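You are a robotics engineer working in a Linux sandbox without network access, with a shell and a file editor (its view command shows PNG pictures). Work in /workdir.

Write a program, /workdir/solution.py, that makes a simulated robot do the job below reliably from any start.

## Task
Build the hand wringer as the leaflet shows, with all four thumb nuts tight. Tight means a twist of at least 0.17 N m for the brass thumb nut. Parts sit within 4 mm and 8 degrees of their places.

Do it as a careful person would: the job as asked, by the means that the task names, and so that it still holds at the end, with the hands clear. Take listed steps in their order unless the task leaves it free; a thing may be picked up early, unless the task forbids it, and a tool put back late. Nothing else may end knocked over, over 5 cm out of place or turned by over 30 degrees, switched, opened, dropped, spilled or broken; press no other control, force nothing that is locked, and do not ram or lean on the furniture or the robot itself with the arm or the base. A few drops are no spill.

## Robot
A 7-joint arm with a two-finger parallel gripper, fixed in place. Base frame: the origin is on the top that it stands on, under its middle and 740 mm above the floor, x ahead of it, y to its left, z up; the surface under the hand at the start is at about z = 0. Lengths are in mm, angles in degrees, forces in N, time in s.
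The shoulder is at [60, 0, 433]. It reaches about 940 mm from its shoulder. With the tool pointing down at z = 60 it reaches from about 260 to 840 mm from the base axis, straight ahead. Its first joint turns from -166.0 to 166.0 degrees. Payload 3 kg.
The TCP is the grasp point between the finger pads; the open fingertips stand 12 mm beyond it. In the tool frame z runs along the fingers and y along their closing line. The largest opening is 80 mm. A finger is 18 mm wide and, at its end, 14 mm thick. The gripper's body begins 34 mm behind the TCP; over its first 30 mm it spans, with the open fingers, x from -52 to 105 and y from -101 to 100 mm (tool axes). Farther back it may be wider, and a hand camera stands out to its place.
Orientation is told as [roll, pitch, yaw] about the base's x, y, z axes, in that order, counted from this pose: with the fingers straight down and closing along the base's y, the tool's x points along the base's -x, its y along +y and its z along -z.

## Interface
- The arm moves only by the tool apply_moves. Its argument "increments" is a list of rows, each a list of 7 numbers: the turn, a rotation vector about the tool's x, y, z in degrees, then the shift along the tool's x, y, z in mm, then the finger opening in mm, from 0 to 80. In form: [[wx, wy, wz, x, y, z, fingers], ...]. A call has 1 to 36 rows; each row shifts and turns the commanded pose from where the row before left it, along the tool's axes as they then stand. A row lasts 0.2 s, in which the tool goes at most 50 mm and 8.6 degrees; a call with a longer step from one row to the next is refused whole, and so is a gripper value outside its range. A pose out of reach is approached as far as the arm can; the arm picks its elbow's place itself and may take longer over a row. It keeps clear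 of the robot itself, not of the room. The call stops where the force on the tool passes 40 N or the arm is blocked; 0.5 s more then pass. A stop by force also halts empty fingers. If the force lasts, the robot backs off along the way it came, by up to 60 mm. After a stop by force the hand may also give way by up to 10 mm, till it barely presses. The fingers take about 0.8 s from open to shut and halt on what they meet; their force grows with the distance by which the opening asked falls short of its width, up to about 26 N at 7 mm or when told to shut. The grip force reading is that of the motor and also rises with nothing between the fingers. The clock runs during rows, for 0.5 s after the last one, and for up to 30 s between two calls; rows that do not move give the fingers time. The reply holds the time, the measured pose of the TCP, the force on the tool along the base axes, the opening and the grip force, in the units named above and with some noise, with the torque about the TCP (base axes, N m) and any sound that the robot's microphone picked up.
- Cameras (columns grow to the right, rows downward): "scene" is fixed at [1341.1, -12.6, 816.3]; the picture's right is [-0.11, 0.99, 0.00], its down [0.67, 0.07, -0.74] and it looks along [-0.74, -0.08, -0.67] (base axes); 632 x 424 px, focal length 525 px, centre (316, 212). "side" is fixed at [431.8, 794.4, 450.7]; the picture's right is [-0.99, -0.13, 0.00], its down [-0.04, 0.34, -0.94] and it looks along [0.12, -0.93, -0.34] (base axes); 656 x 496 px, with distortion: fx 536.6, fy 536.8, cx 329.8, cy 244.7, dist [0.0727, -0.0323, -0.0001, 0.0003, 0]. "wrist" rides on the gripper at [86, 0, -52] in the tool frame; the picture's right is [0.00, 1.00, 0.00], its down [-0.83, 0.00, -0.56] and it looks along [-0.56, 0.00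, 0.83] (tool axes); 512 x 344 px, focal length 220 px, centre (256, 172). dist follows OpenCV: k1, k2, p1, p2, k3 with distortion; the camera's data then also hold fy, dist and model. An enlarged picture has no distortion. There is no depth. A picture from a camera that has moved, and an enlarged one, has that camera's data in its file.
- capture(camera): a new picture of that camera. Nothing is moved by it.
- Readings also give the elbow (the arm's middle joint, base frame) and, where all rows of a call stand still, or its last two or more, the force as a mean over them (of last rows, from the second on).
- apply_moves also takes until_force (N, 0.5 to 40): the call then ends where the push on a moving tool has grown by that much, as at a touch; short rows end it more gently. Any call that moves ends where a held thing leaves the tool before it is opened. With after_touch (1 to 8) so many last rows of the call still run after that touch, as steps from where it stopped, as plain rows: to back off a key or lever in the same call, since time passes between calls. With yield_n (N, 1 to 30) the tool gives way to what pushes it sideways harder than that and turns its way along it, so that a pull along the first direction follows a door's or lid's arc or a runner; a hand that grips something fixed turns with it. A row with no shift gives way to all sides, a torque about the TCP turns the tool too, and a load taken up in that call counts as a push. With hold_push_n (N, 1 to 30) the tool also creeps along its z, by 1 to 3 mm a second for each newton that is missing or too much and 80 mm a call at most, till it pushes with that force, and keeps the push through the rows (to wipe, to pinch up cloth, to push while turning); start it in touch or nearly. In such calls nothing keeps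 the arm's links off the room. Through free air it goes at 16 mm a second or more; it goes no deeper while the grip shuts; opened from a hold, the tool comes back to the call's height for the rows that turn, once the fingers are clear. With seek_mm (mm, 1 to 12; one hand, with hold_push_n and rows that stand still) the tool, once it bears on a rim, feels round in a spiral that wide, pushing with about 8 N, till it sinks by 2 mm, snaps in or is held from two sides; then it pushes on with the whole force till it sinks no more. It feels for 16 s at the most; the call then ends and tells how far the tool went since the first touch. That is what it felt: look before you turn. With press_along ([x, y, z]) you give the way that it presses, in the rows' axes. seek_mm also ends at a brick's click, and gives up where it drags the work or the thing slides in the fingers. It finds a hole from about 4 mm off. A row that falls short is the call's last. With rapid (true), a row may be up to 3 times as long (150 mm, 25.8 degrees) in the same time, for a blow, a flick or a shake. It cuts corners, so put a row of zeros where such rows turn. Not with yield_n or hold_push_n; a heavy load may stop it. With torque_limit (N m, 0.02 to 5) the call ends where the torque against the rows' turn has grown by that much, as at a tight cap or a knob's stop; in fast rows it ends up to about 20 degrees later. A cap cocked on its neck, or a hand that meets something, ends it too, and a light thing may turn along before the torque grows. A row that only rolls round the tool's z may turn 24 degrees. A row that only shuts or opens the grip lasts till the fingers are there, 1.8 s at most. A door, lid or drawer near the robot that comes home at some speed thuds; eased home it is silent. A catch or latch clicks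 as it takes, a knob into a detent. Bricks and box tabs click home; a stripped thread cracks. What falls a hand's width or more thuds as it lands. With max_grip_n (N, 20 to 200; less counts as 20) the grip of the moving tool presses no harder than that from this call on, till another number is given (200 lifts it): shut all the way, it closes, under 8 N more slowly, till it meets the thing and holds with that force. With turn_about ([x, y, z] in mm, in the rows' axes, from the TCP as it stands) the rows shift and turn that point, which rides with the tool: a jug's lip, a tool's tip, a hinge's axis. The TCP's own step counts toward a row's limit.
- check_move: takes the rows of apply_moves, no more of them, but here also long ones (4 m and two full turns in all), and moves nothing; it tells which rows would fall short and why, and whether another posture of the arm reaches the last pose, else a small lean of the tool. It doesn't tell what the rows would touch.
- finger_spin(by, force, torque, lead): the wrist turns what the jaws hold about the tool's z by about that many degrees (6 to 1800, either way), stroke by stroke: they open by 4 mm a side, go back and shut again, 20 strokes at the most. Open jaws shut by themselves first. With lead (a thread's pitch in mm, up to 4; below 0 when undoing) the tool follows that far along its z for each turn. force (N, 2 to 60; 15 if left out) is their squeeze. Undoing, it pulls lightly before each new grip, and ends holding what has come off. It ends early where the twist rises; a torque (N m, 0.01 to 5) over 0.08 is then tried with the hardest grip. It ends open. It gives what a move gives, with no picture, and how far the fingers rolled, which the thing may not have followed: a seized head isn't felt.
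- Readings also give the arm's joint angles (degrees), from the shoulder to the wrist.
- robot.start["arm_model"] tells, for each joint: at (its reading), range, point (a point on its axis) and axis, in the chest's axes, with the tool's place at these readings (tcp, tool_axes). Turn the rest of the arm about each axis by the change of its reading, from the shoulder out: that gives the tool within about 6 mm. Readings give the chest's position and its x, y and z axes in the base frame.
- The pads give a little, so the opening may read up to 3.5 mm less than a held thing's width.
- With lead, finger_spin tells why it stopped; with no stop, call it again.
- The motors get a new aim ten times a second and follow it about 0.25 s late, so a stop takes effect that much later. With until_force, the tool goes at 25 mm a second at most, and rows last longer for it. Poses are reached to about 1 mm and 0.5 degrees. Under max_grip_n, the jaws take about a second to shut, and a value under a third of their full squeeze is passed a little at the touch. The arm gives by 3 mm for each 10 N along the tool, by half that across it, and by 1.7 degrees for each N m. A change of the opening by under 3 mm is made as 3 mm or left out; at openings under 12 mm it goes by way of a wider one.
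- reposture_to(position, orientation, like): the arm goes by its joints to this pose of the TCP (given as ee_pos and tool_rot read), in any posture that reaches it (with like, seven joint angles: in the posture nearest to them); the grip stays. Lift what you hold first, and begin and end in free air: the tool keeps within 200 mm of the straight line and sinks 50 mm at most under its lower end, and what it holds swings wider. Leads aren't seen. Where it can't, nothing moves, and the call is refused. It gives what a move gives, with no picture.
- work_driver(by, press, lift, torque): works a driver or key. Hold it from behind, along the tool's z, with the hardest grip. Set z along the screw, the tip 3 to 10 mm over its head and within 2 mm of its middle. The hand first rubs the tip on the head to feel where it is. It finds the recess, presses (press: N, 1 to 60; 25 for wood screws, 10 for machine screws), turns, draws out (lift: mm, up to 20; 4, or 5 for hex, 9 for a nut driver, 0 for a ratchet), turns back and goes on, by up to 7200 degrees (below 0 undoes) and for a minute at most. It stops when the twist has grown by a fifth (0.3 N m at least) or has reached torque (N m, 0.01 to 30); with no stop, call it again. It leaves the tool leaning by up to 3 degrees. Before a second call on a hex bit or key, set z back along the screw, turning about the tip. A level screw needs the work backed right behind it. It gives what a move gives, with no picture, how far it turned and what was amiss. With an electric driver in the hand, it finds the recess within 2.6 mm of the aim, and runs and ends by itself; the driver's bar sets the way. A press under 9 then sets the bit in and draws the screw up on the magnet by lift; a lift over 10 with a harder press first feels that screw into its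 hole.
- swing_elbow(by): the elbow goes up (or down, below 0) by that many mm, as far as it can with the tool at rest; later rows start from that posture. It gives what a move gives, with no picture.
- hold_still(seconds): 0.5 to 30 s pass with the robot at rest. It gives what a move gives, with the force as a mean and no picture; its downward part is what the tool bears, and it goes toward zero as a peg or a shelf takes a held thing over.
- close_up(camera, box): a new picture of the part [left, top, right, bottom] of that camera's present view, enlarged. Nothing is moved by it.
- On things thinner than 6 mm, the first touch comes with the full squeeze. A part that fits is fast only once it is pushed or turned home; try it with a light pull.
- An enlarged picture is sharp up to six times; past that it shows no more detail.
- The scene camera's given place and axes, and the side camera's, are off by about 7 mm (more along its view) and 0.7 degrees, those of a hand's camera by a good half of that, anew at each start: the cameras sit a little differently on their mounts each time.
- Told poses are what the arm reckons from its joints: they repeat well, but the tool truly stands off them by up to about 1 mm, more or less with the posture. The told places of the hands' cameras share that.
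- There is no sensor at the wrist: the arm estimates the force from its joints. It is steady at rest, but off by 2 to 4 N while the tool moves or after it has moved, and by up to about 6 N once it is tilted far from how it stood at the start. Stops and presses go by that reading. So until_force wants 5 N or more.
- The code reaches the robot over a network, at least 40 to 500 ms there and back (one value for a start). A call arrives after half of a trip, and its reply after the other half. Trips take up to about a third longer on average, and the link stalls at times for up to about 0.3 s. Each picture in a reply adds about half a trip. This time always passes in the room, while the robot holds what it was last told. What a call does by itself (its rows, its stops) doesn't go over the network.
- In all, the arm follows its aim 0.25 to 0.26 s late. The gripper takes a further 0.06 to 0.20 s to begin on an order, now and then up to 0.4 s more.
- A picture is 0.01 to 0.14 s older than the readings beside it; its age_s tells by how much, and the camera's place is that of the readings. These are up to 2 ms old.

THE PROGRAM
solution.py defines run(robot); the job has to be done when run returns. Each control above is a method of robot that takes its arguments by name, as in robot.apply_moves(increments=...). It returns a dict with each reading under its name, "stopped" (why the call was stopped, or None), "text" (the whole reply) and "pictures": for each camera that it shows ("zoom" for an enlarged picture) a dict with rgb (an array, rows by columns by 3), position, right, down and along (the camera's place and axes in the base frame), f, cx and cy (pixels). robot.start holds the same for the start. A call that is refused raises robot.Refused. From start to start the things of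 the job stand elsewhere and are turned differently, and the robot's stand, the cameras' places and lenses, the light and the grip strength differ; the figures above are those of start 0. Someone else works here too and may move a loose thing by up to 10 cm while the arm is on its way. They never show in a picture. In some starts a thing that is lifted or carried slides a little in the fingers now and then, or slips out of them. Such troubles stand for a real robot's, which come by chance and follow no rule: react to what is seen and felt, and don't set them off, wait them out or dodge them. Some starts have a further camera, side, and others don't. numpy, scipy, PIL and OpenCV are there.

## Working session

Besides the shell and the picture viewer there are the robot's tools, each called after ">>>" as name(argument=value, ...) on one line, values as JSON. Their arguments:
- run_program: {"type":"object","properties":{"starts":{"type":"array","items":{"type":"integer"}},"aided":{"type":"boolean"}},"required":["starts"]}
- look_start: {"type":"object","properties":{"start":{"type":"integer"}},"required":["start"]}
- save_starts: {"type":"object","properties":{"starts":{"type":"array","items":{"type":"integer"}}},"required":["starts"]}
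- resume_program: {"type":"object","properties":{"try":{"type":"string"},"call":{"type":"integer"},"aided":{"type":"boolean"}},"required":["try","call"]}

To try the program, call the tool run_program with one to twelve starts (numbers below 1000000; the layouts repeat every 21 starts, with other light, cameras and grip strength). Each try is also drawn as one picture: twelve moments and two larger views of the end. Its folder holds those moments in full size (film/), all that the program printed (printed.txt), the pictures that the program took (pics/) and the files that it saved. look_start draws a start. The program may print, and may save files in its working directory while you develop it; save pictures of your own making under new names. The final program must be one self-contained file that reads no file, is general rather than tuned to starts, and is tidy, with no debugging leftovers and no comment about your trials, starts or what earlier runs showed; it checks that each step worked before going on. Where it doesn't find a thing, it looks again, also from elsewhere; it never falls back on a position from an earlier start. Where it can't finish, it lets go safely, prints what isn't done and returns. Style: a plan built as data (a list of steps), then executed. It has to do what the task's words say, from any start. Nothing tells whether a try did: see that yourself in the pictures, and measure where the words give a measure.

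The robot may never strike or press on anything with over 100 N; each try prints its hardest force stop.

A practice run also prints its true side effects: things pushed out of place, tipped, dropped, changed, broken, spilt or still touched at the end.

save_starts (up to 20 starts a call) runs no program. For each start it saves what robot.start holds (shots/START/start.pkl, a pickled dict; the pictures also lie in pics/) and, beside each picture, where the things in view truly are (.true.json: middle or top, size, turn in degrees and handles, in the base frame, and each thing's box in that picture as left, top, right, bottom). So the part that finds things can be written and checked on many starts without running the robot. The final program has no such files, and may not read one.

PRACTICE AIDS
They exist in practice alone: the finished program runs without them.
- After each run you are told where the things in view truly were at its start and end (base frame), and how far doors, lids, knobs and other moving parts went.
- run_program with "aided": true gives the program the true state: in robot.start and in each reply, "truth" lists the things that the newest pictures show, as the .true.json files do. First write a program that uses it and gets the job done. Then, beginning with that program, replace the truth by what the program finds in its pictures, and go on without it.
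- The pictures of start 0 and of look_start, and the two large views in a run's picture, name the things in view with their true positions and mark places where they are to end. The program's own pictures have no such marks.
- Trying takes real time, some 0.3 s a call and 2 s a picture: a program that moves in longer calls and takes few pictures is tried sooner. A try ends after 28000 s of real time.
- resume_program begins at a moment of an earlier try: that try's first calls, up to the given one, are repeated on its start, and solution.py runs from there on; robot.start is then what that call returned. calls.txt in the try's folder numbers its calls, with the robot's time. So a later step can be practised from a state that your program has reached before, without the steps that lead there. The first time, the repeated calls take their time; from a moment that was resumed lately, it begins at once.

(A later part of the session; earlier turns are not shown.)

```bash
cd /workdir; cat src/40_arm.py src/50_eyes.py
```

```text
# ---------------------------------------------------------------- the arm

WRIST = (0, 0, -207)


class Arm:
    """The arm's kinematics, its readings and its moves; aim is the pose that it was last told."""

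    def __init__(self, robot):
        self.robot = robot
        model, start = robot.start["arm_model"], robot.start
        chest = pose(start["chest position"], np.array(start["chest axes"], float).T)
        self.at, self.points = np.array(model["at"], float), carry(chest, model["point"])
        self.axes = np.array(model["axis"], float) @ chest[:3, :3].T
        self.axes /= np.linalg.norm(self.axes, axis=1, keepdims=True)
        self.end = chest @ pose(model["tcp"], Rotation.from_matrix(np.array(model["tool_axes"], float).T).as_matrix())
        self.low, self.high = np.array(model["range"], float).T + [[2], [-2]]
        self.low[3], self.low[4], self.high[4] = 35, -100, 100
        self.mid_roll, self.opening = (self.low[6] + self.high[6]) / 2, 80.0
        self.read(start)

    def read(self, reply, aim=None):
        self.tool = pose(reply["ee_pos"], Rotation.from_euler("xyz", reply["tool_rot"], degrees=True).as_matrix() @ DOWN)
        self.joints, self.width = np.array(reply["joint angles"], float), reply["width"]
        self.aim = self.tool if aim is None or reply["stopped"] or apart(aim, self.tool)[0] > 10 else aim
        self.reply, self.at_rest = reply, False
        return reply["stopped"]

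    def forward(self, joints):
        """The tool's pose at these joint angles, and a point and the direction of each joint's axis."""
        turn, shift = np.eye(3), np.zeros(3)
        points, axes = np.zeros((7, 3)), np.zeros((7, 3))
        for k in range(7):
            points[k], axes[k] = turn @ self.points[k] + shift, turn @ self.axes[k]
            turn = turn @ spin(self.axes[k] * (joints[k] - self.at[k]))
            shift = points[k] - turn @ self.points[k]
        return pose(shift, turn) @ self.end, points, axes

    def solve(self, goal, joints):
        """Joint angles near the given ones that reach the goal with the elbow upright, or None; a straight wrist may lean a little."""
        def error(q):
            tool, points, axes = self.forward(q)
            turn = cv2.Rodrigues(goal[:3, :3] @ tool[:3, :3].T)[0].ravel()
            jacobian = np.radians(np.vstack([np.cross(axes, tool[:3, 3] - points).T, 300 * axes.T]))
            return np.r_[goal[:3, 3] - tool[:3, 3], 300 * turn], jacobian

        q, damping, stiffness = np.clip(joints, self.low, self.high), 0.3, np.array([1, 1, 1, 1, 4, 1, 1.0])
        q[0], q[2] = q[0] + q[2] * np.cos(np.radians(q[1])), 0
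        miss, jacobian = error(q)
        for _ in range(40):
            if miss @ miss < 0.01:
                return q
            free = np.array([1, 1, 0, 1, 1, 1, 1.0])
            for _ in range(3):
                J = jacobian * free
                step = np.linalg.solve(J.T @ J + np.diag(damping * stiffness), J.T @ miss)
                stuck = ((q <= self.low) & (step < 0)) | ((q >= self.high) & (step > 0))
                if not stuck.any():
                    break
                free[stuck] = 0
            trial = np.clip(q + step * min(1, 25 / (np.abs(step).max() + 1e-9)), self.low, self.high)
            new_miss, new_jacobian = error(trial)
            if new_miss @ new_miss < 0.99 * miss @ miss:
                q, miss, jacobian, damping = trial, new_miss, new_jacobian, max(damping / 4, 1e-3)
            elif damping > 100:
                break
            else:
                damping *= 20
        return q if np.linalg.norm(miss[:3]) < 0.2 and np.linalg.norm(miss[3:]) < 10 else None

    def posture(self, goal):
        """Joint angles that reach the goal with the elbow upright, or None."""
        wrist = carry(goal, WRIST) - self.points[0]
        bearing = np.degrees(np.arctan2(wrist[1], wrist[0]))
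        roll = self.mid_roll + wrap(bearing - np.degrees(np.arctan2(-goal[0, 1], goal[1, 1])) - self.mid_roll)
        return self.solve(goal, np.array([bearing, 25, 0, 115, 0, 40, roll]))

    def at_ease(self, joints):
        """Whether every joint has some play left."""
        return np.minimum(joints - self.low, self.high - joints).min() > 5

    def balls(self, joints):
        """The centres of balls of LINK_RADIUS that cover the elbow and the forearm."""
        _, points, axes = self.forward(joints)
        forearm = [points[4] - along * axes[4] for along in (0, 70, 140, 210, 280)]
        return np.array([points[3], points[5] + 55 * axes[5], points[5] - 55 * axes[5], *forearm])

    def height(self, joints):
        """How high the elbow or the forearm stands."""
        return self.balls(joints)[:, 2].max()

    def slide(self, goal, mm=40.0, opening=None, **options):
        """Moves the tool straight to the goal, mm a row; returns why it was stopped, if it was."""
        self.opening = self.opening if opening is None else float(opening)
        distance, angle = apart(self.aim, goal)
        count = int(max(distance / mm, angle / min(8, mm / 3))) + 1
        poses = [between(self.aim, goal, k / count) for k in range(count + 1)]
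        steps = [inverse(a) @ b for a, b in zip(poses, poses[1:])]
        rows = [[*spin_of(step).tolist(), *step[:3, 3].tolist(), self.opening] for step in steps]
        for k in range(0, count, 36):
            if self.read(self.robot.apply_moves(increments=rows[k:k + 36], **options), poses[min(k + 36, count)]):
                break
        return self.reply["stopped"]

    def swing(self, joints):
        """Moves to a posture by the joints, or where that is refused by short slides; returns why it was stopped, if it was."""
        start, goal = self.joints, self.forward(joints)[0]
        angles = Rotation.from_matrix(goal[:3, :3] @ DOWN).as_euler("xyz", degrees=True)
        with contextlib.suppress(self.robot.Refused):
            return self.read(self.robot.reposture_to(position=goal[:3, 3].tolist(), orientation=angles.tolist(),
                                                     like=joints.tolist()), goal)
        for posture in np.linspace(start, joints, int(np.abs(joints - start).max() / 15) + 2)[1:]:
            tool = self.forward(posture)[0]
            if self.slide(tool, 15) or apart(self.tool, tool)[0] > 10:
                return self.reply["stopped"] or "it fell short"
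        return None

    def seek(self):
        """Feels round for a hole below, pressing lightly, and sinks into it."""
        self.read(self.robot.apply_moves(increments=[[0, 0, 0, 0, 0, 0, self.opening]] * 5, hold_push_n=8, seek_mm=5,
                                         press_along=(-self.tool[2, :3]).tolist()))

    def drag(self, shift):
        """Moves the tool by a shift while it presses down lightly."""
        self.slide(shifted(self.tool, shift), 4, hold_push_n=6, press_along=(-self.tool[2, :3]).tolist())
        self.aim = self.tool

    def roll(self, *strokes, wait=True):
        """Rolls the tool about its z, for each stroke by so many degrees with the jaws at its opening, or on their way to it."""
        rows = []
        for degrees, self.opening in strokes:
            count, still = int(abs(degrees) / 23.5) + 1, [0, 0, 0, 0, 0, 0, self.opening]
            rows += [still] * wait + [[0, 0, degrees / count, 0, 0, 0, self.opening]] * count + [still] * 2
        return self.read(self.robot.apply_moves(increments=rows), self.aim @ flat(0, 0, 0, sum(s[0] for s in strokes)))

    def resists(self, torque):
        """Shuts the jaws and rolls the tool a little; tells whether this torque stopped it at once."""
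        self.jaws(0)
        self.settle()
        start = self.tool
        stopped = self.read(self.robot.apply_moves(increments=[[0, 0, 3, 0, 0, 0, 0]] * 8, torque_limit=torque))
        return bool(stopped) and apart(start, self.tool)[1] < 10

    def settle(self):
        if not self.at_rest:
            self.read(self.robot.hold_still(seconds=0.5), self.aim)
            self.at_rest = True

    def jaws(self, opening):
        self.opening = float(opening)
        self.read(self.robot.apply_moves(increments=[[0, 0, 0, 0, 0, 0, self.opening]]), self.aim)


# ---------------------------------------------------------------- what stands where, and ways between

LINK_RADIUS = 66.0
HEADROOM = 785.0  # the elbow stays this low, for the shelf over the bench
SHELF = 110.0  # and a raised wrist goes no farther than this behind the frame
WALL = 260.0


class Scene:
    """The things that are known, and how far the arm keeps from them."""

    def __init__(self, arm, things):
        self.arm, self.things = arm, list(things)

    def all_of(self, kind):
        return [thing for thing in self.things if thing.kind is kind]

    @property
    def frame(self):
        return self.all_of(FRAME)[0]

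    def loose(self, kind):
        return [thing for thing in self.all_of(kind) if thing.seat is None]

    def add(self, thing):
        """Notes a thing; the rack lies under the two rollers, with its y toward the top roller."""
        self.things.append(thing)
        rollers = [roller for kind in ROLLERS for roller in self.loose(kind) if roller.racked]
        if thing.racked and self.all_of(RACK):
            rack = self.all_of(RACK)[0]
            places = [thing.place @ flat(0, side * ROLLER_PITCH / 2, -thing.kind.rest, yaw) for side in SIDES for yaw in ALONG]
            rack.place = min(places, key=lambda place: sum(apart(place, rack.place)))
        elif len(rollers) == 2 and not self.all_of(RACK):
            crank, top = (roller.place for roller in rollers)
            side = np.sign((inverse(top) @ crank)[1, 3])
            self.things.append(Thing(RACK, levelled(top @ flat(0, side * ROLLER_PITCH / 2, 0, 90 + 90 * side), 0)))

    def riders(self):
        """The rack and the rollers on it."""
        return [*self.all_of(RACK), *(roller for kind in ROLLERS[::-1] for roller in self.loose(kind) if roller.racked)]

    def strewn(self):
        """The loose parts that are not on the rack."""
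        return [thing for thing in self.things if thing.kind.grips and thing.seat is None and not thing.racked]

    def move(self, thing, place):
        """Notes a new place of a thing, and of what lies on it or under it."""
        motion, riders = place @ inverse(thing.place), self.riders()
        for other in riders if thing in riders else [thing]:
            other.place = motion @ other.place

    def move_frame(self, place):
        self.frame.place = place
        for thing in self.things:
            if thing.seat is not None:
                thing.place = place @ thing.seat

    def look_alikes(self, view, kind):
        """The pixels of a view that known things take up which may show a kind's colour."""
        mask = np.zeros(view.rgb.shape[:2], bool)
        for thing in self.things:
            if thing.kind.colour is kind.colour or thing.kind in (STAND, LEAFLET) or (thing.kind, kind) == (CRANK_ROLLER, BOARD):
                mask |= view.silhouette(thing.kind.shape, thing.place, 1)
        return mask

    def distance(self, points):
        """How far each point keeps from the things and from the table."""
        return np.min([points[:, 2]] + [t.kind.shape.distance(carry(inverse(t.place), points)) for t in self.things], 0)

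    def gap(self, shape, place, skip=(), table=True):
        """How far a body keeps from the things and from the table, up to 30 mm."""
        gap = min(30.0, carry(place, shape.hull)[:, 2].min()) if table else 30.0
        into = inverse(place)
        for thing in self.things:
            if thing not in skip and gap > -1:
                gap = shape.gap(thing.kind.shape, into @ thing.place, gap)
        return gap

    def elbow_room(self, joints):
        """How far the elbow and the forearm keep from the table, the stand, the frame, the leaflet and the wall behind it."""
        balls = self.arm.balls(joints)
        gaps = [balls[:, 2].min() - 20, STAND.shape.distance(balls[1:5]).min() + 12]
        gaps += [FRAME.shape.distance(carry(inverse(frame.place), balls[1:5])).min() for frame in self.all_of(FRAME)]
        for leaflet in self.all_of(LEAFLET):
            points = carry(inverse(leaflet.place), balls)
            gaps += [LEAFLET.shape.distance(points).min(), WALL - points[:, 1].max()]
        return min(gaps) - LINK_RADIUS

    def clearance(self, joints, opening, load=None):
        """How far the arm, the hand and the load keep from everything."""
        tool, skip = self.arm.forward(joints)[0], [load.thing] if load else []
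        gap = min(self.elbow_room(joints), self.gap(hand_shape(round(opening)), tool, skip))
        return min(gap, self.gap(load.thing.kind.shape, tool @ load.in_hand, skip)) if load else gap

    def climb(self, joints, height, room):
        """Postures on a way of straight lines from this one up to the height, or None; room tells a posture's clearance."""
        arm = self.arm
        tool = arm.forward(joints)[0]
        outward = unit((tool[:3, 3] - arm.points[0]) * (1, 1, 0))
        rise, wanted = (height - tool[2, 3]) * Z, min(10, room(joints) - 1)
        bends = [(), (rise / 3,), (rise * 2 / 3,), (-60 * tool[:3, 2],), (40 * outward,), (80 * outward,)]
        rolls = (0, 45 * np.sign(arm.mid_roll - joints[6])) if abs(arm.mid_roll - joints[6]) > 90 else (0,)
        for roll, bend, out in itertools.product(rolls, bends, (0, 40, 80, 130)):
            if bend and bend[0] @ outward > out + 1:
                continue
            top = shifted(tool, rise + out * outward) @ flat(0, 0, 0, roll)
            corners, postures = [tool, *(shifted(tool, shift) for shift in bend), top], [joints]
            for a, b in zip(corners, corners[1:]):
                count, q = int(apart(a, b)[0] / 12) + 1, postures[-1]
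                for k in range(count):
                    q = arm.solve(between(a, b, (k + 1) / count), q)
                    if q is None or room(q) < wanted:
                        break
                else:
                    postures.append(q)
                    continue
                break
            else:
                return postures
        return None

    def route(self, goal, opening, load=None):
        """A way to the goal posture: postures to slide up through, and postures to swing to and slide down through."""
        arm = self.arm

        def room(joints):
            return self.clearance(joints, opening, load)

        @functools.cache
        def column(end, height):
            joints = (arm.joints, goal)[end]
            if not height:
                return [joints] if room(joints) > 14 else None
            return self.climb(joints, height, room) if arm.forward(joints)[0][2, 3] < height - 20 else None

        def swing_is_free(a, b, sag):
            floor = min(arm.forward(a)[0][2, 3], arm.forward(b)[0][2, 3]) - sag
            count = int(np.abs((b - a) * (1, 1, 1, 1, 0.6, 0.6, 0.4)).max() / 1.5) + 2
            ends = np.array([room(a), room(b)])
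< truncated lines 295-398 >
...pin(yaw * Z) @ spin(tilt * spin(way * Z) @ X) for yaw in yaws
                  for tilt in np.arange(30, min(kind.flip / 2, 150) + 1, 30) for way in range(0, kind.period or 1, 30)]
        shifts = grid((4 * step, 4 * step, 2 * step), step)
    guesses = [pose(point - step * Z, turn) @ inverse(pivot) for turn in turns]
    guesses = [shifted(guess, max(0, step - carry(guess, shape.hull)[:, 2].min()) * Z) for guess in guesses]
    score, place = best(guesses)
    if kind is TRAY:  # upturned, it shows no edges that it would not show upright
        score_over, over = best([turned(place, 180 * place[:3, 0], carry(place, shape.middle))])
        return (score_over, over) if score_over > score + 0.18 else (score, place)
    return score, place


def settled(kind, place):
    """The place of a thing, set right where it all but lies on a face on the table or in the rack."""
    shape, face = kind.shape, np.abs(place[2, :3]).argmax()
    up = place[:3, face] * np.sign(place[2, face])
    level = turned(place, np.degrees(np.cross(up, Z)), carry(place, shape.middle))
    for drop in (carry(level, shape.hull)[:, 2].min(), *[level[2, 3] - kind.rest] * bool(kind.rest)):
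        if np.abs(carry(shifted(level, -drop * Z) - place, shape.hull)).max() < 2.5:
            return shifted(level, -drop * Z)
    return place


def overview(picture):
    """The places of the frame and of the leaflet in a picture of the whole bench; None for one that is not found.

    Seen from before the leaflet, the frame's x points to the right.
    """
    view = View(picture)
    view.table = np.median(view.hues, (0, 1))
    view.cover([(STAND.shape, np.eye(4)), (shoulder_shape(), np.eye(4))])
    view.fill = view.likeness(GREEN)
    for blob in blobs(view.fill > 0.5)[:2]:
        guess = flat(*view.on_level(blob.mean(0), 30)[:2])
        score, frame = fit_lying(FRAME, view, guess, 50, 90, (8, 8, 5, 0.3, 0.3, 4))
        if score > FOUND:
            break
    else:
        return None, None
    light, window = np.ascontiguousarray(view.hues[..., 2]), np.ones((int(view.f / 45) | 1,) * 2, np.uint8)
    around = grid((200, 100, 0), 25)
    table = np.median(view.sample(light, view.project(carry(frame, around[np.abs(around[:, 0]) > 140]))[None]))
    paper = cv2.morphologyEx(light, cv2.MORPH_CLOSE, window)
    view.fill = cv2.blur(((paper > table + 0.2) & (paper - cv2.erode(light, window) > 0.25)).astype(np.float32), window.shape)
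    guesses = [frame @ flat(0, 0, 0, side) @ flat(0, 200, 0, yaw) for side in (0, 180) for yaw in range(-40, 41, 4)]
    score, leaflet = best_fit(LEAFLET.shape, view, guesses, grid((300, 300, 0), 12), 12, (10, 10, 5, 0.5, 0.5, 4))
    if (inverse(frame) @ leaflet)[1, 3] < 0:
        frame = frame @ flat(0, 0, 0, 180)
    if score < SURE or FRAME.shape.gap(LEAFLET.shape, inverse(frame) @ leaflet, 20) < 10:
        return levelled(frame, 0), None
    return levelled(frame, 0), levelled(frame, 0) @ levelled(inverse(frame) @ leaflet, 0)


class Eyes:
    """The camera on the hand: lens is its told pose in the tool's frame, mount the correction to it."""

    def __init__(self, robot, arm, scene):
        self.robot, self.arm, self.scene = robot, arm, scene
        self.wide = View(robot.start["pictures"]["wrist"])
        self.lens, self.mount = inverse(arm.tool) @ self.wide.told, np.eye(4)
        self.table = None

    def picture(self, points=None):
        """A new picture, enlarged to the points if there are any."""
        self.arm.settle()
        if points is None:
            return View(self.robot.capture(camera="wrist")["pictures"]["wrist"], self.mount)
        size = self.wide.size
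        pixels = np.clip(self.wide.pixels(carry(inverse(self.arm.tool @ self.lens @ self.mount), points)), 0, size)
        half = np.clip((np.ptp(pixels, axis=0) / size).max(), 0.17, 1) * size / 2
        middle = np.clip((pixels.min(0) + pixels.max(0)) / 2, half, size - half)
        reply = self.robot.close_up(camera="wrist", box=np.r_[middle - half, middle + half].tolist())
        return View(reply["pictures"]["zoom"], self.mount)

    def bodies(self, *skip):
        """All that can hide something from the camera."""
        fingers = (hand_shape(round(self.arm.width), False), self.arm.tool)
        return [fingers] + [(thing.kind.shape, thing.place) for thing in self.scene.things if thing not in skip]

    def expect(self, thing, view):
        """Prepares a view for fitting the thing."""
        if view.table is None:
            view.gauge(self.table, [(thing.kind.shape, thing.place), *self.bodies()[1:]])
        view.fill = view.likeness(thing.kind.colour)
        view.cover(self.bodies(thing))
        return view

    def close_view(self, thing, margin):
        """A new picture of a thing and a margin round it, prepared for fitting the thing."""
        corners = thing.kind.shape.corners
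        return self.expect(thing, self.picture(carry(thing.place, corners + margin * np.sign(corners - corners.mean(0)))))

    def viewpoints(self, points, distance, skip, load, best_pitch):
        """Postures that show the points from this distance, the best first; with a load, the camera may look past it."""
        camera, target, found = self.lens @ self.mount, (points.min(0) + points.max(0)) / 2, []
        bearing = np.degrees(np.arctan2(*(target - self.arm.points[0])[1::-1]))
        for pitch, turn, aside in itertools.product((20, 0, 35, -15), range(0, 360, 30), (0, 0.6, -0.6) if load else (0,)):
            axes = spin((bearing + turn) * Z) @ DOWN @ spin(pitch * Y)
            eye = target - distance * axes @ camera[:3, :3] @ unit(Z + aside * X)
            tool = pose(eye - axes @ camera[:3, 3], axes)
            wrist = carry(inverse(self.scene.frame.place) @ tool, WRIST)
            joints = self.arm.posture(tool) if tool[2, 3] > 125 and wrist[1] < SHELF else None
            if joints is None or not self.arm.at_ease(joints) or self.scene.clearance(joints, self.arm.width, load) < 22:
                continue
            bodies = [(hand_shape(round(self.arm.width), False), tool)] + self.bodies(*skip, load and load.thing)[1:]
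            if load:
                bodies.append((load.thing.kind.shape, tool @ load.in_hand))
            seen = in_sight(points, eye, bodies) & self.wide.inside(self.wide.pixels(carry(inverse(tool @ camera), points)), 10)
            found.append((abs(pitch - best_pitch) / 200 + np.abs(joints - self.arm.joints).sum() / 2000 - seen.mean(), joints))
        return [joints for _, joints in sorted(found, key=lambda pair: pair[0])]

    def learn_table(self, view):
        """Takes the table's hues from around the frame."""
        around = grid((200, 130, 0), 10)
        pixels = view.project(carry(self.scene.frame.place, around[(np.abs(around) > (150, 95, 0)).any(1)]))
        self.table = np.median(view.sample(view.hues, pixels[view.inside(pixels)][None])[0], 0)

    def calibrate(self, views):
        """Finds the camera's mount and the frame's place from several views of the frame; tells how well they fit."""
        def to_camera(x, k):
            return inverse(views[k].camera @ twist(x[:6])) @ frame @ twist(x[6:])

        def misses(x):
            return np.concatenate([x / sigma] + [0.3 * (views[k].pixels(carry(to_camera(x, k), points)) - pixels).ravel()
                                                 for k, points, pixels in sightings])

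        frame, sigma, sightings = self.scene.frame.place, np.array([5, 5, 5, 0.6, 0.6, 0.6, 10, 10, 0.1, 0.02, 0.02, 3]), []
        for k, view in enumerate(views):
            view.gauge(self.table, [])
            view.fill = view.likeness(GREEN)
            score, place = best_fit(FRAME.shape, view, [frame], grid((18, 18, 12), 2), 2, (5, 5, 5, 1, 1, 1.5))
            points, pixels, _ = view.outline(FRAME.shape, inverse(view.camera) @ place)
            if score > FOUND:
                sightings.append((k, points[::20], pixels[::20]))
        rough = least_squares(misses, np.zeros(12), loss="soft_l1").x
        x, share = adjust(FRAME.shape, views, lambda x, k: to_camera(rough + x, k), sigma, 1.5)
        self.mount = self.mount @ twist((rough + x)[:6])
        self.scene.move_frame(levelled(frame @ twist((rough + x)[6:]), 0))
        return share

    def locate(self, thing, spread, turn, view=None):
        """Looks for a thing near its place; returns the score and the place, with the height and the tilt as they were."""
        view = self.expect(thing, view) if view else self.close_view(thing, spread + 2)
        score, place = fit_lying(thing.kind, view, thing.place, spread, turn)
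        before, after = (carry(T, thing.kind.shape.middle) for T in (thing.place, place))
        yaw = yaw_of(place @ inverse(thing.place))
        return score, shifted(turned(thing.place, yaw * Z, before), (after - before) * (1, 1, 0))

    def identify(self, kinds, overall, blob):
        """The best score for one of these kinds at a blob of a picture, and the thing if it lies there in full view."""
        patches = [overall.on_level(blob, kind.rest + 8) for kind in kinds]
        middles = [(points.min(0) + points.max(0)) / 2 for points in patches]
        span, size = np.ptp(patches[0], axis=0).max() / 2, max(kind.size for kind in kinds)
        view = self.picture(middles[0] + grid((1, 1, 0), 1) * (span + 0.25 * size + 6))
        fits = [(*self.locate(Thing(kind, flat(x, y, kind.rest)), max(8, 0.2 * kind.size, span - 0.4 * kind.size), 180, view), kind)
                for kind, (x, y, _) in zip(kinds, middles)]
        score, place, kind = max(fits, key=lambda fit: fit[0])
        clear = self.scene.gap(kind.shape, place, self.scene.all_of(RACK), table=False) > -2
        whole = view.shows(carry(place, kind.shape.skin)).mean() > 0.8
        return score * clear, Thing(kind, place) if score > CERTAIN and clear and whole else None

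    def spot(self, view, missing):
        """Adds the missing things that lie in a view as they were laid out; returns the points that stay in doubt."""
        doubts = [np.zeros((0, 3))]
        for colour in (BLUE, WOOD, PALE, GREEN, RED, BRASS, BLACK):
            mask = view.likeness(colour) > 0.5
            while kinds := [kind for kind in missing() if kind.colour is colour]:
                view.cover(self.bodies())
                for shape, place in self.bodies()[1:]:
                    mask &= ~view.silhouette(shape, place, 1)
                blob = next(iter(blobs(mask)), None)
                if blob is None:
                    break
                mask[blob[:, 1], blob[:, 0]] = False
                points, size = view.on_level(blob, kinds[0].rest + 8), kinds[0].size
                width, length = sorted(cv2.minAreaRect(points[:, :2].astype(np.float32))[1])
                ragged = size > 100 and len(blob) < 0.45 * np.prod(cv2.minAreaRect(blob.astype(np.float32))[1])
                if ragged or not (7 < width < 100 and 0.25 * size < length < 1.3 * size + 50) or view.shows(points).mean() < 0.6:
                    continue
                whole = view.inside(blob, 3).all() and np.linalg.norm(points - view.camera[:3, 3], axis=1).min() < 560
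                score, thing = self.identify(kinds, view, blob) if whole else (FOUND, None)
                if thing:
                    self.scene.add(thing)
                elif score > LIKELY:
                    doubts.append(points)
        view.cover(self.bodies())
        return np.vstack(doubts)

    def suspects(self, view, kind):
        """The points at which a lost thing may lie: where a view shows its colour, and not on a known thing."""
        eye = view.camera[:3, 3]
        for blob in blobs((view.likeness(kind.colour) > 0.5) & ~self.scene.look_alikes(view, kind)):
            ray = unit(view.on_level(blob.mean(0), 0) - eye)
            points = eye + np.arange(20, 620, 3)[:, None] * ray
            hits = points[self.scene.distance(points) < 0]
            if len(hits) and in_sight(hits[:1], eye, self.bodies()[:1])[0]:
                sides = np.sort(cv2.minAreaRect(blob.astype(np.float32))[1]) + 1
                width, length = sides * carry(inverse(view.camera), hits[0])[2] / view.f
                if width > 7 and 0.4 * kind.size < length < 1.4 * kind.size + 20 and len(blob) > 0.4 * sides.prod():
                    yield hits[0] - 12 * ray

    def in_hand(self, load, spread):
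        """Fits the held part, which may have slid and swung between the jaws; returns the score and its pose in them.

        A picture hardly tells how far off the part is: unless it has clearly slid, it keeps its distance.
        """
        view = self.close_view(load.thing, spread + 2)
        shape, size, tool = load.thing.kind.shape, load.thing.kind.size, view.told @ inverse(self.lens)
        step, pivot, into = max(0.8, size / 160), inverse(load.in_hand), inverse(view.camera) @ tool
        swings = grid([2.5 * spread * min(1, 60 / size)], np.degrees(3 * step / size))[:, 0]
        guesses = [tool @ twist((0, 0, 0, 0, angle, 0)) @ load.in_hand for angle in swings]
        stayed = best_fit(shape, view, [tool @ load.in_hand], np.zeros((1, 3)), step, HELD, pivot)
        slid = best_fit(shape, view, guesses, grid((spread, 0, spread), step) @ tool[:3, :3].T, step, SLID, pivot)
        score, motion = stayed[0], inverse(tool) @ stayed[1] @ pivot
        if slid[0] > stayed[0] + 0.04:
            score, motion = slid[0], inverse(tool) @ slid[1] @ pivot
            start = np.r_[motion[:3, 3], spin_of(motion)]
            motion = twist(adjust(shape, [view], lambda x, _: into @ twist(x) @ load.in_hand, SLID, 0, start)[0])
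        middle = carry(load.in_hand, shape.corners.mean(0))
        shift, ray = carry(motion, middle) - middle, unit(carry(motion, middle) - inverse(into)[:3, 3])
        if np.linalg.norm(np.cross(shift, ray)) < 1.3 and abs(shift @ ray) < 5.5:
            motion = shifted(motion, -0.9 * (shift @ ray) * ray)
        return score, motion @ load.in_hand

    def frame_near(self, x, span, spread):
        """Fits the frame by its piece round x, as it shows from here; returns the score and its place."""
        frame, skin = self.scene.frame, FRAME.shape.skin
        view = self.expect(frame, self.picture(carry(frame.place, skin[np.abs(skin[:, 0] - x) < span] * (1.05, 1.05, 1))))
        return best_fit(FRAME.shape, view, [levelled(frame.place, 0)], grid((spread, spread, 0), 1), 1, (2, 2, 1, 0.1, 0.1, 0.3))

    def seated(self, thing):
        """Fits a part that is in its seat or a little over it; returns the score and how far it is off, in mm and degrees.

        Up to 2 mm along the line of sight are put down to the picture.
        """
        view = self.close_view(thing, 16)
        score, place = best_fit(thing.kind.shape, view, [shifted(thing.place, 4 * Z)], grid((2, 2, 7), 1), 1, SEATED)
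        ray = unit((place - view.camera)[:3, 3])
        return score, *apart(thing.place, shifted(place, np.clip((thing.place - place)[:3, 3] @ ray, -2, 2) * ray))
```

```bash
cd /workdir; cat src/20_parts.py; cat debug.py; cat dbg.py; cat ev.sh tr.sh mk.sh
```

```text
# ---------------------------------------------------------------- the parts, the hand and the furniture

SIDES = (-1, 1)
STUD_TOP = 150.0
ROLLER_PITCH = 72.0


def frame_shape():
    s = Shape(2.0)
    s.box((-132, 132), (-75, 75), (0, 8))
    s.box((-130, 130), (-73, 73), (8, 10))
    s.rectangle(-131.7, 131.7, -74.7, 74.7, 8.6)
    for a in SIDES:
        s.box((a * 105, a * 119), (-12.4, 12.4), (10, 20), top=True)
        s.line((a * 105, -34, 10), (a * 105, 34, 10))
        s.box((-40, 40), (a * 28.5, a * 32.5), (10, 14))
        s.box((a * 92.5, a * 96.5), (-15, 15), (10, 14))
        for b in SIDES:
            s.box((a * 105, a * 119), (b * 12.4, b * 34), (10, 122), top=True, uprights=True)
            s.box((a * 106.7, a * 117.3), (b * 14.1, b * 32.3), (121, 125.2), top=True)
            s.rod((a * 112, b * 25, 125.2), 2, 22.8, 3.0)
            s.rod((a * 112, b * 25, 147), 2, 3, 2.0, outline=False)
            s.circle((a * 112, b * 25, STUD_TOP), 2.0)
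            s.rod((a * 70, b * 54, 10), 2, 38, 8.1)
            s.circle((a * 70, b * 54, 48), 8.1)
            s.rod((a * 70, b * 54, 48), 2, 7, 3.5)
            s.rod((a * 70, b * 54, 54), 2, 3, 2.6, outline=False)
            s.circle((a * 70, b * 54, 57), 2.6)
    return s


def tray_shape():
    s = Shape(2.0)
    s.box((-90, 90), (-26, 26), (0, 3))
    for a in SIDES:
        s.box((a * 89, a * 92), (-26, 26), (1.5, 13))
        s.box((-90, 90), (a * 25, a * 28), (1.5, 13))
        for x, y, z in ((91.7, 27.7, 13.3), (89.2, 25.2, 13.6), (91.7, 27.7, 1.0)):
            s.line((a * x, -21, z), (a * x, 21, z))
            s.line((-85, a * y, z), (85, a * y, z))
    return s


def block_shape(upper):
    s = Shape(1.0)
    s.bar((-7.45, 7.45), (-12, 12), (0, 14), 0.45, 0.7)
    for a in SIDES:
        s.bar((a * 7.45, a * 11.4), (-17, 17), (3, 14) if upper else (0, 11), 0.45, 0.7)
    if upper:
        s.rod((0, 0, 14), 2, 6.5, 2.95)
        s.circle((0, 0, 22), 2.25)
    return s


def roller_shape(crank):
    s = Shape(2.0)
    s.rod((-96, 0, 0), 0, 192, 18)
    for a in SIDES:
        s.circle((a * 96, 0, 0), 18, axis=0)
        for start, end, radius in ((97, 104, 14), (104, 118.5, 12)):
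            s.rod((a * start, 0, 0), 0, a * (end - start), radius)
            s.circle((a * end, 0, 0), radius, axis=0)
    if crank:
        s.rod((119, 0, 0), 0, 21, 5)
        s.rod((142, 0, 0), 0, 4, 36)
        s.rod((148, 0, -26), 0, 28, 7, outline=False)
        for x, radius in ((140, 34), (142, 36), (146, 36)):
            s.circle((x, 0, 0), radius, axis=0)
    return s


def ring_shape(radius, height, chamfer, hole, hub=0):
    s = Shape(1.0)
    s.rod((0, 0, hub + chamfer), 2, height - hub - 2 * chamfer, radius)
    s.rod((0, 0, hub), 2, height - hub, radius - chamfer, outline=False)
    s.rod((0, 0, 0), 2, height, 6.5, outline=False)
    for r, z in ((radius, hub + chamfer), (radius, height - chamfer), (radius - chamfer, hub), (radius - chamfer, height),
                 (hole, 0), (hole, height), *[(6.5, 0)] * bool(hub)):
        s.circle((0, 0, z), r)
    return s


def plate_shape(x, y, holes, radius):
    s = Shape(1.5)
    s.box((-x, x), (-y, y), (0.3, 9.9), top=True, uprights=True)
    s.rectangle(-x, x, -y, y, 0.3)
    for a in SIDES:
        s.circle((*(a * np.array(holes)), 10), radius)
    return s


def rack_shape():
    s = Shape()
    s.box((-64, 64), (-8, 8), (0, 12))
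    for a in SIDES:
        s.box((a * 64, a * 76), (-62, 62), (0, 22))
        for y in (-62, -17, 10, 55):
            s.box((a * 64, a * 76), (y, y + 7), (22, 35))
    return s


def leaflet_shape():
    """A leaning sheet on a prop; y runs back from its lower edge."""
    s = Shape(5.0)
    corners = [(-210, 0, 2), (210, 0, 2), (210, 151, 263), (-210, 151, 263)]
    for k in range(4):
        s.line(corners[k - 1], corners[k])
    for y in range(0, 150, 10):
        s.box((-210, 210), (y + 10, y + 22), (1.74 * y, 1.74 * y + 17))
    s.box((-210, 210), (163, 165), (0, 260))
    return s


def stand_shape():
    """The robot's own foot and column."""
    s = Shape()
    s.box((-190, 149), (-130, 216), (66, 101))
    s.box((-100, 132), (-95, 95), (101, 125))
    for x, z, length, radius in ((0, 0, 12, 122), (0, 12, 54, 110), (60, 101, 140, 84), (60, 241, 260, 70)):
        s.rod((x, 0, z), 2, length, radius, outline=False)
    return s


def shoulder_shape():
    """The room in which the robot's shoulder turns."""
    s = Shape()
    s.rod((60, 0, 365), 2, 160, 125, outline=False)
    return s


@functools.cache
def hand_shape(opening, whole=True):
    """The gripper in the tool's frame: its fingers alone, or whole with the camera and the wrist."""
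    s = Shape()
    for a in SIDES:
        for inner, outer, z0, z1 in ((0, 14, -6, 12), (8, 18, -10, -5), (10, 21, -14, -10), (12, 24, -18, -14),
                                     (14, 26.5, -34, -18)):
            s.box((-9, 9), (a * (opening / 2 + inner), a * (opening / 2 + outer)), (z0, z1))
    if whole:
        for xs, half, zs in (((-19, 19), 101, (-48, -34)), ((-25, 25), 103, (-140, -48)), ((-32, 32), 35, (-100, -62)),
                             ((-53, -31), 17, (-93, -42)), ((24, 80), 8, (-106, -68)),
                             ((74, 106), 16, (-64, -43)), ((78, 118), 16, (-90, -58))):
            s.box(xs, (-half, half), zs)
        s.rod((0, 0, -100), 2, -180, 50, outline=False)
    return s


@dataclass(eq=False)
class Grip:
    """The tool's pose in a part's frame, and the same without its roll about the part's x.

    The part is taken as it lies on one of FACES, and laid down turned as lay tells, with so many quarter turns left.
    Or it is first made to swivel between the pads, by so many degrees.
    """
    tool: np.ndarray
    upright: np.ndarray
    width: float
    pitch: float
    cost: float
    face: int = 0
    lay: tuple = (0, 0, 0)
    left: int = 0
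    swivel: float = 0.0

    def swivelled(self, angle):
        """What the grip becomes when the part swivels between the pads."""
        tool = self.tool @ pose(9 * Z) @ twist((0, 0, 0, 0, angle, 0)) @ pose(-9 * Z)
        return Grip(tool, tool, self.width, self.pitch + angle, self.cost)


def grips(width, yaws, tips, pitches=(0, 15, -15, 30, 40, 47, 52), shifts=(0,), rolls=(0,), cost=0.0):
    """Ways to hold a part, the first of each choice being the best.

    The finger tips stand at the height tips; pitch raises the camera's side, and shift moves the
    jaws toward that side.
    """
    found = []
    for yaw, pitch, shift, roll in itertools.product(yaws, pitches, shifts, rolls):
        height = tips + 12 * np.cos(np.radians(pitch)) + 9 * abs(np.sin(np.radians(pitch)))
        tool = flat(0, 0, 0, yaw) @ pose((-shift, 0, height), DOWN @ spin(pitch * Y))
        found.append(Grip(twist((0, 0, 0, roll, 0, 0)) @ tool, tool, width, pitch,
                          cost + abs(pitch - pitches[0]) + abs(shift - shifts[0]) + 2 * abs(roll)))
    return found


@dataclass(eq=False)
class Kind:
    """A part looks the same after a turn by period about its z and by flip about its x (0 if round); it lies at the height rest."""
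    name: str
    shape: Shape
    colour: tuple = ()
    period: float = 180
    grips: tuple = ()
    flip: float = 360
    rest: float = 0.0

    @property
    def size(self):
        return np.ptp(self.shape.corners, axis=0).max()


# Colours beside the table's: the ranges of log(red / green), log(green / blue) and log(green).
GREEN = ((-3, -0.15), (0.02, 1), (-3, 0.3))
BLUE = ((-3, -0.2), (-2, -0.12), (-2, 0.5))
RED = ((0.55, 3), (-0.4, 0.4), (-3, 0.5))
BRASS = ((-0.1, 0.55), (0.42, 3), (-2, 2))
BLACK = ((-0.13, 0.13), (-0.15, 0.2), (-4, -0.55))
WOOD = ((0.01, 0.25), (0.13, 0.42), (-0.1, 1))
PALE = ((-0.09, 0.1), (-0.1, 0.26), (0.18, 2))

ALONG, ACROSS, ROUND = (0, 180), (90, -90), range(0, 360, 15)
LEANS = (0, 6, -6, 11, -11)

FRAME = Kind("frame", frame_shape(), GREEN)
RACK = Kind("rack", rack_shape())
LEAFLET = Kind("leaflet", leaflet_shape(), PALE, 360)
STAND = Kind("stand", stand_shape())
TRAY = Kind("drip tray", tray_shape(), PALE, 180, grips(56, ALONG, 4.5, (20, 30, 10, 42), (0, 10, 27, -15, -28, -45, -65)))
LOWER_BLOCK = Kind("lower block", block_shape(False), BRASS, 180,
                   grips(22.8, ACROSS, 2.5) + grips(34, ALONG, 2.5, cost=20))
UPPER_BLOCK = Kind("upper block", block_shape(True), BLACK, 180,
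                   grips(22.8, ACROSS, 6.5) + grips(34, ALONG, 4.5, cost=20))
CRANK_ROLLER = Kind("crank roller", roller_shape(True), PALE, 360,
                    grips(36, (180,), -10, (25, 18, 12), (18, 3, 33), LEANS)
                    + grips(36, (0,), -10, (25, 18, 12), (-18, -3, -33), LEANS)
                    + grips(36, (0,), -7, (6, 0), (-28, -38), (11, -11, 13, -13, 15, -15), cost=50), 0, 40)
TOP_ROLLER = Kind("top roller", roller_shape(False), BLUE, 180, grips(36, ALONG, -10, (25, 18, 12), (13, 26, -8, -22), LEANS), 0, 40)
BUFFER = Kind("rubber buffer", ring_shape(9.48, 16, 1.2, 4.46), RED, 0, grips(19, ROUND, 3.5), 180)
YOKE = Kind("yoke", plate_shape(8.85, 35.9, (0, 25), 3.7), GREEN, 180,
            grips(18, ACROSS, 2.5) + grips(18, ACROSS, 2.5, shifts=(24, -24), cost=60) + grips(72, ALONG, 2.5, cost=60), 180)
NUT = Kind("thumb nut", ring_shape(11.8, 14, 0.8, 3.45, hub=4), BRASS, 0, grips(23.5, ROUND, 3.5))
BOARD = Kind("feed board", plate_shape(94.8, 18.85, (70, 0), 4.1), WOOD, 180,
             grips(38, ALONG, 3.5, (0, 15), (0, 15, -15, 35, -35)), 180)
ROLLERS = (CRANK_ROLLER, TOP_ROLLER)
HAULS = grips(36, ALONG, -10, (0, 20, -13, 26, 35), (0, 25, -25, 48, -48, 89, -89), (0, 7, -7, 14, -14))  # on the top roller, to draw the rack


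FACES = ((0, 0, 0), (180, 0, 0), (90, 0, 0), (-90, 0, 0), (0, 90, 0), (0, -90, 0))
PAD = np.array(list(itertools.product(range(-8, 9, 2), (0,), range(-6, 12, 2))))


def lying(shape, turn):
    """The place of a shape that lies on the table over the origin, turned by this rotation vector."""
    place = pose(turn=spin(turn)) @ pose(-shape.middle)
    return shifted(place, -carry(place, shape.hull)[:, 2].min() * Z)


def laying(shape, grip):
    """The place over the origin at which a shape is let go: as low as it and the hand can come."""
    place = lying(shape, grip.lay)
    return shifted(place, max(0, 2 - carry(place @ grip.tool, hand_shape(round(grip.width + 12)).hull)[:, 2].min()) * Z)


@functools.cache
def holds(kind):
    """Ways to hold a part on whichever face it lies, to lay it elsewhere; the best first.

    Where that brings it nearer to upright, the hand swings from one end of its pitch to the other,
    and the part falls the rest of a quarter turn; an upturned tray is taken by an end, to be turned over.
    """
    def turns_left(turn):
        return round(1 - (abs(turn[2, 2]) if kind.flip == 180 else turn[2, 2]))

    shape, found = kind.shape, []
    for face, turn in enumerate(FACES[:3] if not kind.period else FACES):
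        place = lying(shape, turn)
        for yaw in ROUND if not kind.period and face < 2 else ALONG + ACROSS:
            length, width, height = np.ptp(carry(flat(0, 0, 0, -yaw) @ place, shape.hull), axis=0)
            shifts = (0, 4, 8, -4, *(a * shift for shift in range(14, int(length / 2) - 2, 12) for a in SIDES))
            for tips in {max(2.5, height - 20), max(2.5, height - 8)} if width < 73 else ():
                for grip in grips(width, (yaw,), tips, (0, 15, -15, -29, 30, 40, 46, 51), shifts):
                    by_end = grip.pitch < 0 and grip.tool[:2, 3] @ grip.tool[:2, 0] > 55
                    hinge, grip.tool = grip.tool[:3, 1], inverse(place) @ grip.tool
                    touch = min((shape.distance(carry(grip.tool, PAD + a * (width / 2 - 0.6) * Y)) < 0).sum() for a in SIDES)
                    swing = 0 if kind.size > 100 else (-29 if grip.pitch > 0 else 51) - grip.pitch
                    lean, tipped = 90 - abs(swing), spin(swing * hinge) @ spin(turn)
                    grip.face, grip.lay, grip.left = face, turn, turns_left(place)
                    if turns_left(tipped) < grip.left and lean < (12 if turns_left(tipped) else 24):
                        grip.lay, grip.left, grip.cost = spin_of(tipped), turns_left(tipped), grip.cost - abs(grip.pitch) + lean
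                    drop = carry(laying(shape, grip), shape.hull)[:, 2].min()
                    if (kind, face) == (TRAY, 1) and by_end:
                        grip.swivel, grip.left, grip.cost = -155 - grip.pitch, 0, (grip.cost + 2 * grip.pitch) / 4
                    grip.cost += 35 + 150 * grip.left + 3 * drop + max(0, 20 - touch) + width / 4
                    if touch >= 5:
                        found.append(grip)
    return sorted(found, key=lambda grip: grip.cost)


@dataclass(eq=False)
class Thing:
    """A thing at its place; seat is its place on the frame, once it is built in."""
    kind: Kind
    place: np.ndarray
    seat: np.ndarray = None

    @property
    def racked(self):
        return self.kind in ROLLERS and abs(self.place[2, 3] - self.kind.rest) < 1 and self.place[2, 2] > 0.9999


@dataclass
class Load:
    """A thing in the jaws, its pose in the tool's frame, where it lay, and through how many setbacks it is still held."""
    thing: Thing
    in_hand: np.ndarray
    grip: Grip = None
    origin: np.ndarray = None
    tries: int = 0


class Setback(Exception):
    """A step went otherwise than planned."""


# ================================================================ DEBUG (not in the final program)
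import pickle, time, traceback, os, sys
np.set_printoptions(precision=2, suppress=True, linewidth=170)
KINDS = {k.name: k for k in (FRAME, RACK, LEAFLET, STAND, TRAY, LOWER_BLOCK, UPPER_BLOCK, CRANK_ROLLER, TOP_ROLLER, BUFFER, YOKE, NUT, BOARD)}
class D:
    calls = 0; truths = []; n = 0; log = []; job = None; pic = None; quiet = 0; f = None
def say(*a):
    if D.f is None: D.f = open('trace.txt', 'w')
    print(f'[{D.calls}]', *a, file=D.f, flush=True)
class Tap:
    def __init__(s, robot): s.r = robot; s.start = robot.start; s.Refused = robot.Refused
    def __getattr__(s, name):
        fn = getattr(s.r, name)
        def call(**k):
            D.calls += 1
            r = fn(**k)
            if r.get('truth') and name in ('capture', 'close_up'): D.truths.append((D.calls, r['truth']))
            if name in ('capture', 'close_up'): D.pic = 0 if D.pic is None else D.pic + 1
            elif name != 'hold_still':
                say('  ', name, len(k.get('increments', ())), k.get('until_force', ''), 't%.0f' % r['t'], np.array(r['ee_pos']), np.array(r['tool_rot']), 'F', np.array(r['wrist_force']), *(('T%.3f' % r['wrist_torque'][2],) if 'torque_limit' in k else ()), 'w', r['width'], 'g', r['gripper_force'], 'q', np.array(r['joint angles']).round().astype(int), (r['stopped'] or '').split('; the commanded')[0], r['text'][r['text'].find('fingers rolled'):].replace('\n', ' ')[:40] if name == 'finger_spin' else '', ' '.join(l for l in r['text'].split('\n') if 'sound' in l.lower() or 'short' in l.lower()))
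            return r
        return call
def dump(job):
    e, a = job.eyes, job.arm
    return dict(arm={k: v for k, v in vars(a).items() if k not in ('robot', 'reply')}, things=[(t.kind.name, t.place, t.seat) for t in job.scene.things],
                eyes=dict(lens=e.lens, mount=e.mount, table=e.table), wide=dict(f=e.wide.f, centre=e.wide.centre, size=e.wide.size),
                job={k: v for k, v in vars(job).items() if k not in ('robot', 'arm', 'scene', 'eyes', 'planner', 'load', 'built')}, calls=D.calls,
                built={PLAN.index(s): job.scene.things.index(t) for s, t in job.built.items()})
def restore(robot, st):
    job = Job.__new__(Job); job.robot = robot; job.load = job.trouble = None; vars(job).update(st['job'])
    a = job.arm = Arm.__new__(Arm); vars(a).update(st['arm']); a.robot = robot; a.mid_roll = (a.low[6] + a.high[6]) / 2
    if robot is not None and 'ee_pos' in robot.start: a.read(robot.start, a.aim)
    job.scene = Scene(a, [Thing(KINDS[n], p, s) for n, p, s in st['things']])
    e = job.eyes = Eyes.__new__(Eyes); vars(e).update(st['eyes']); e.robot, e.arm, e.scene = robot, a, job.scene
    e.wide = View.__new__(View); vars(e.wide).update(st['wide'])
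    job.built = {PLAN[k]: job.scene.things[i] for k, i in st.get('built', {}).items()}
    job.planner = Planner(a, job.scene); D.calls = st['calls']
    return job
_best_fit = best_fit
def overlay(view, shape, place, text):
    im = (255 * (np.ascontiguousarray(view.rgb[:, :, ::-1]) / 255.) ** 0.75).astype(np.uint8)
    for u in view.outline(shape, inverse(view.camera) @ place)[1]: cv2.circle(im, tuple(int(v) for v in np.round(u * 16)), 10, (255, 0, 255), -1, cv2.LINE_AA, 4)
    cv2.putText(im, text, (4, 14), 0, 0.5, (0, 255, 255), 1); return im
def best_fit(shape, view, guesses, *a, **k):
    t0 = time.time(); score, place = _best_fit(shape, view, guesses, *a, **k); views = [view]
    name = next(n for n, kk in KINDS.items() if kk.shape is shape)
    g = guesses[len(guesses) // 2]; d = inverse(g) @ place
    say('fit', D.n, name, 'pic', D.pic, 'score %.2f' % score, 'at', place[:3, 3], 'yaw %.1f' % yaw_of(place), *(('up', place[2, :3]) if len(views) > 1 else ('d', d[:3, 3], spin_of(d))), '%.1fs' % (time.time() - t0))
    os.makedirs('fits', exist_ok=True); cv2.imwrite('fits/%03d.jpg' % D.n, np.hstack([overlay(v, shape, place, '%d %s %.2f' % (D.n, name, score)) for v in views]))
    if len(views) == 1:
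        D.log.append(dict(args=(guesses, a, k), n=D.n, name=name, pic=D.pic, score=score, place=place, guess=g, told=view.told, camera=view.camera,
                      covers=[(next((n for n, kk in KINDS.items() if kk.shape is s), 'hand'), p) for s, p in view.covers], width=D.job.arm.width if D.job else 0,
                      table=D.job.eyes.table if D.job else None))
    D.n += 1
    return score, place
_tumbled, _carve = fit_tumbled, carve
def carve(kind, views, point, scene):
    vs = [dict(rgb=v.rgb, f=v.f, centre=v.centre, camera=v.camera, table=v.table.astype(np.float16), width=D.job.arm.width, covers=[(next((n for n, kk in KINDS.items() if kk.shape is s), 'hand'), p) for s, p in v.covers]) for v in views]
    pickle.dump(dict(kind=kind.name, views=vs, point=point), open('exam%03d_%d.pkl' % (D.n, D.calls), 'wb'))
    r = _carve(kind, views, point, scene)
    if r is None: say('examine', kind.name, 'nothing at', point)
    return r
def fit_tumbled(kind, views, point, *a):
    t0 = time.time(); r = _tumbled(kind, views, point, *a)
    say('examine', D.n, kind.name, len(views), 'score %.2f' % r[0], carry(r[1], kind.shape.middle).round(1), 'up', r[1][2, :3], '%.0fs' % (time.time() - t0))
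    for t in (D.truths[-1][1] if D.truths else []):
        if np.linalg.norm(np.array(t['centre']) - point) < 5 + kind.size / 4: say('   truth', t['name'], t['centre'], 'tilt', t.get('tilt'))
    os.makedirs('fits', exist_ok=True); cv2.imwrite('fits/%03d.jpg' % D.n, np.hstack([overlay(v, kind.shape, r[1], '%d %s %.2f' % (D.n, kind.name, r[0])) for v in views])); D.n += 1
    return r
_cal = Eyes.calibrate
def cal(self, views):
    r = _cal(self, views); say('calibrate', len(views), 'share %.2f' % r, 'mount', self.mount[:3, 3], spin_of(self.mount), 'frame', self.scene.frame.place[:3, 3], yaw_of(self.scene.frame.place)); return r
Eyes.calibrate = cal
_init = Setback.__init__
def sb(self, *a): _init(self, *a); say('SETBACK', *a)
Setback.__init__ = sb
_seated = Eyes.seated
def seated(self, thing):
    r = _seated(self, thing); say('inspect', thing.kind.name, np.array(r)); return r
Eyes.seated = seated
def print(*a, **k):
    if 'file' in k: __builtins__['print'](*a, **k) if isinstance(__builtins__, dict) else __builtins__.print(*a, **k)
    else: sys.stdout.write('[%d s%s] %s\n' % (D.calls, getattr(D, 'k', ''), ' '.join(map(str, a))[:400]))
INJECT = float(os.environ.get('INJ', INJ))
_lift, _tighten = Job.lift, Job.tighten
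D.drops = collections.Counter()
def lift(self):
    _lift(self)
    if not INJECT or D.drops[D.k] or D.rng.random() > INJECT: return
    D.drops[D.k] += 1; arm, rng = self.arm, D.rng
    up = rng.choice([0, 10, 30, 60, 100]); side = np.r_[rng.normal(size=2), 0]
    over = rng.random() < 0.15 and self.load.grip in PLAN[D.k].kind.grips
    if over:
        put = min(self.planner.puts(PLAN[D.k], self.load.grip, [self.load.thing]), key=lambda p: p.cost, default=None)
        if put: self.travel(put.joints); self.move(shifted(arm.tool, 12 * side)); up = 0
    if up: self.move(shifted(arm.tool, up * Z))
    w = arm.width + 3.5; step = arm.tool[:3, :3].T @ (side * (0 if up == 0 else 2.5) + 6 * Z); rv = rng.normal(size=3) * (1.0 if up else 0.3)
    rows = [[*rv.tolist(), *step.tolist(), o] for o in (0, w, w + 1, w + 1, w + 1)] + [[0, 0, 0, 0, 0, 0, 0]] * 3
    say('INJECT', self.load.thing.kind.name, 'up', up, 'over', over); print('inject', self.load.thing.kind.name, up, 'over' * bool(over))
    arm.read(self.robot.apply_moves(increments=rows))
    if arm.width > 3: arm.jaws(w + 5); arm.jaws(0)
    arm.jaws(0); self.check(None)
Job.lift = lift
def tighten(self, step):
    if not INJECT: return _tighten(self, step)
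Job.tighten = tighten
_resists = Arm.resists
def resists(self, torque):
    r = _resists(self, torque); t1 = self.reply['wrist_torque'][2]; self.settle(); say('twist', r, t1, self.reply['wrist_torque'][2], 'g', self.reply['gripper_force']); return r
Arm.resists = resists
_itw = Planner.in_the_way
def itw(self, *a):
    pickle.dump(dump(D.job), open(f'stateR{D.calls}.pkl', 'wb')); r = _itw(self, *a); say('in_the_way', r and r.kind.name); return r
if __name__ != 'x' and UPTO != 99: Planner.in_the_way = itw
_run = run
def run(robot):
    tap = Tap(robot); t0 = time.time(); D.rng = np.random.default_rng(int(robot.start['pictures']['wrist']['rgb'].sum()) if robot.start.get('pictures', {}).get('wrist') else 0)
    try:
        if RESUME:
            job = D.job = restore(tap, pickle.load(open(f'/workdir/runs/{RESUME[0]}/state{RESUME[1]}.pkl', 'rb')))
        else:
            job = D.job = Job(tap)
            if not job.persist(job.orient): return
        for k in range(RESUME[1] if RESUME else 0, UPTO + 1):
            if k == len(PLAN): job.persist(job.finish); print('DONE'); break
            pickle.dump(dump(job), open(f'state{k}.pkl', 'wb')); step = PLAN[k]; D.k = k
            if k == UPTO: break
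            say('STEP', k, step, 'real %.0f' % (time.time() - t0))
            if not (job.persist(job.fit, step) and (not step.thread or job.persist(job.tighten, step))): print('GAVE UP'); job.persist(job.finish); break
    except Exception:
        say(traceback.format_exc()); print(traceback.format_exc()[-300:])
    finally:
        pickle.dump(D.log, open('log.pkl', 'wb')); pickle.dump(D.truths, open('truths.pkl', 'wb')); print('calls', D.calls, 'real %.0f' % (time.time() - t0))
exec(open('/workdir/dev.py').read())
UPTO,RESUME,INJ=99,None,0
import os
os.makedirs('/workdir/v',exist_ok=True); os.chdir('/workdir/v')
exec(open('/workdir/debug.py').read())
def say(*a): print(*a)
def state(run,k):
    D.job=restore(None,pickle.load(open(f'/workdir/runs/{run}/state{k}.pkl','rb'))); return D.job
def log(run): return pickle.load(open(f'/workdir/runs/{run}/log.pkl','rb'))
def logged(run,e):
    v=View(pic(run,e['pic']+offset(run))); v.told=e['told']; v.camera=e['camera']
    v.covers=[(hand_shape(round(e['width']),False) if n=='hand' else KINDS[n].shape,p) for n,p in e['covers']]; return v

import functools
@functools.cache
def offset(run):
    e=next(e for e in log(run) if e['pic'] is not None)
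    return next(o for o in range(4) if np.allclose(pic(run,e['pic']+o)['position'],e['told'][:3,3],atol=0.02))
#!/bin/bash
# ev.sh RUN STEP : events only
/workdir/tr.sh $1 $2 | grep -v '^\[[0-9]*\] \(am\|rp\) ' | sed 's/ d \[.*//' | cut -c1-130
#!/bin/bash
# tr.sh RUN STEP
awk "/STEP $2 /,/STEP $(($2+1)) /" /workdir/runs/$1/trace.txt | sed 's/stopped in row/sir/; s/: the force on the tool changed by as much as was asked//; s/   apply_moves/am/; s/   reposture_to 0/rp/; s/  */ /g; s/\[ /[/g' | cut -c1-175
#!/bin/bash
# mk.sh UPTO [try k]
cd /workdir
if [ -n "$2" ]; then R="('$2', $3)"; python3 -c "import pickle;print('resume at call',pickle.load(open('runs/$2/state$3.pkl','rb'))['calls'])"; else R=None; fi
(cat src/*.py; echo; echo "UPTO, RESUME, INJ = $1, $R, ${INJ:-0}"; cat debug.py) > solution.py
python3 -m py_compile solution.py
```

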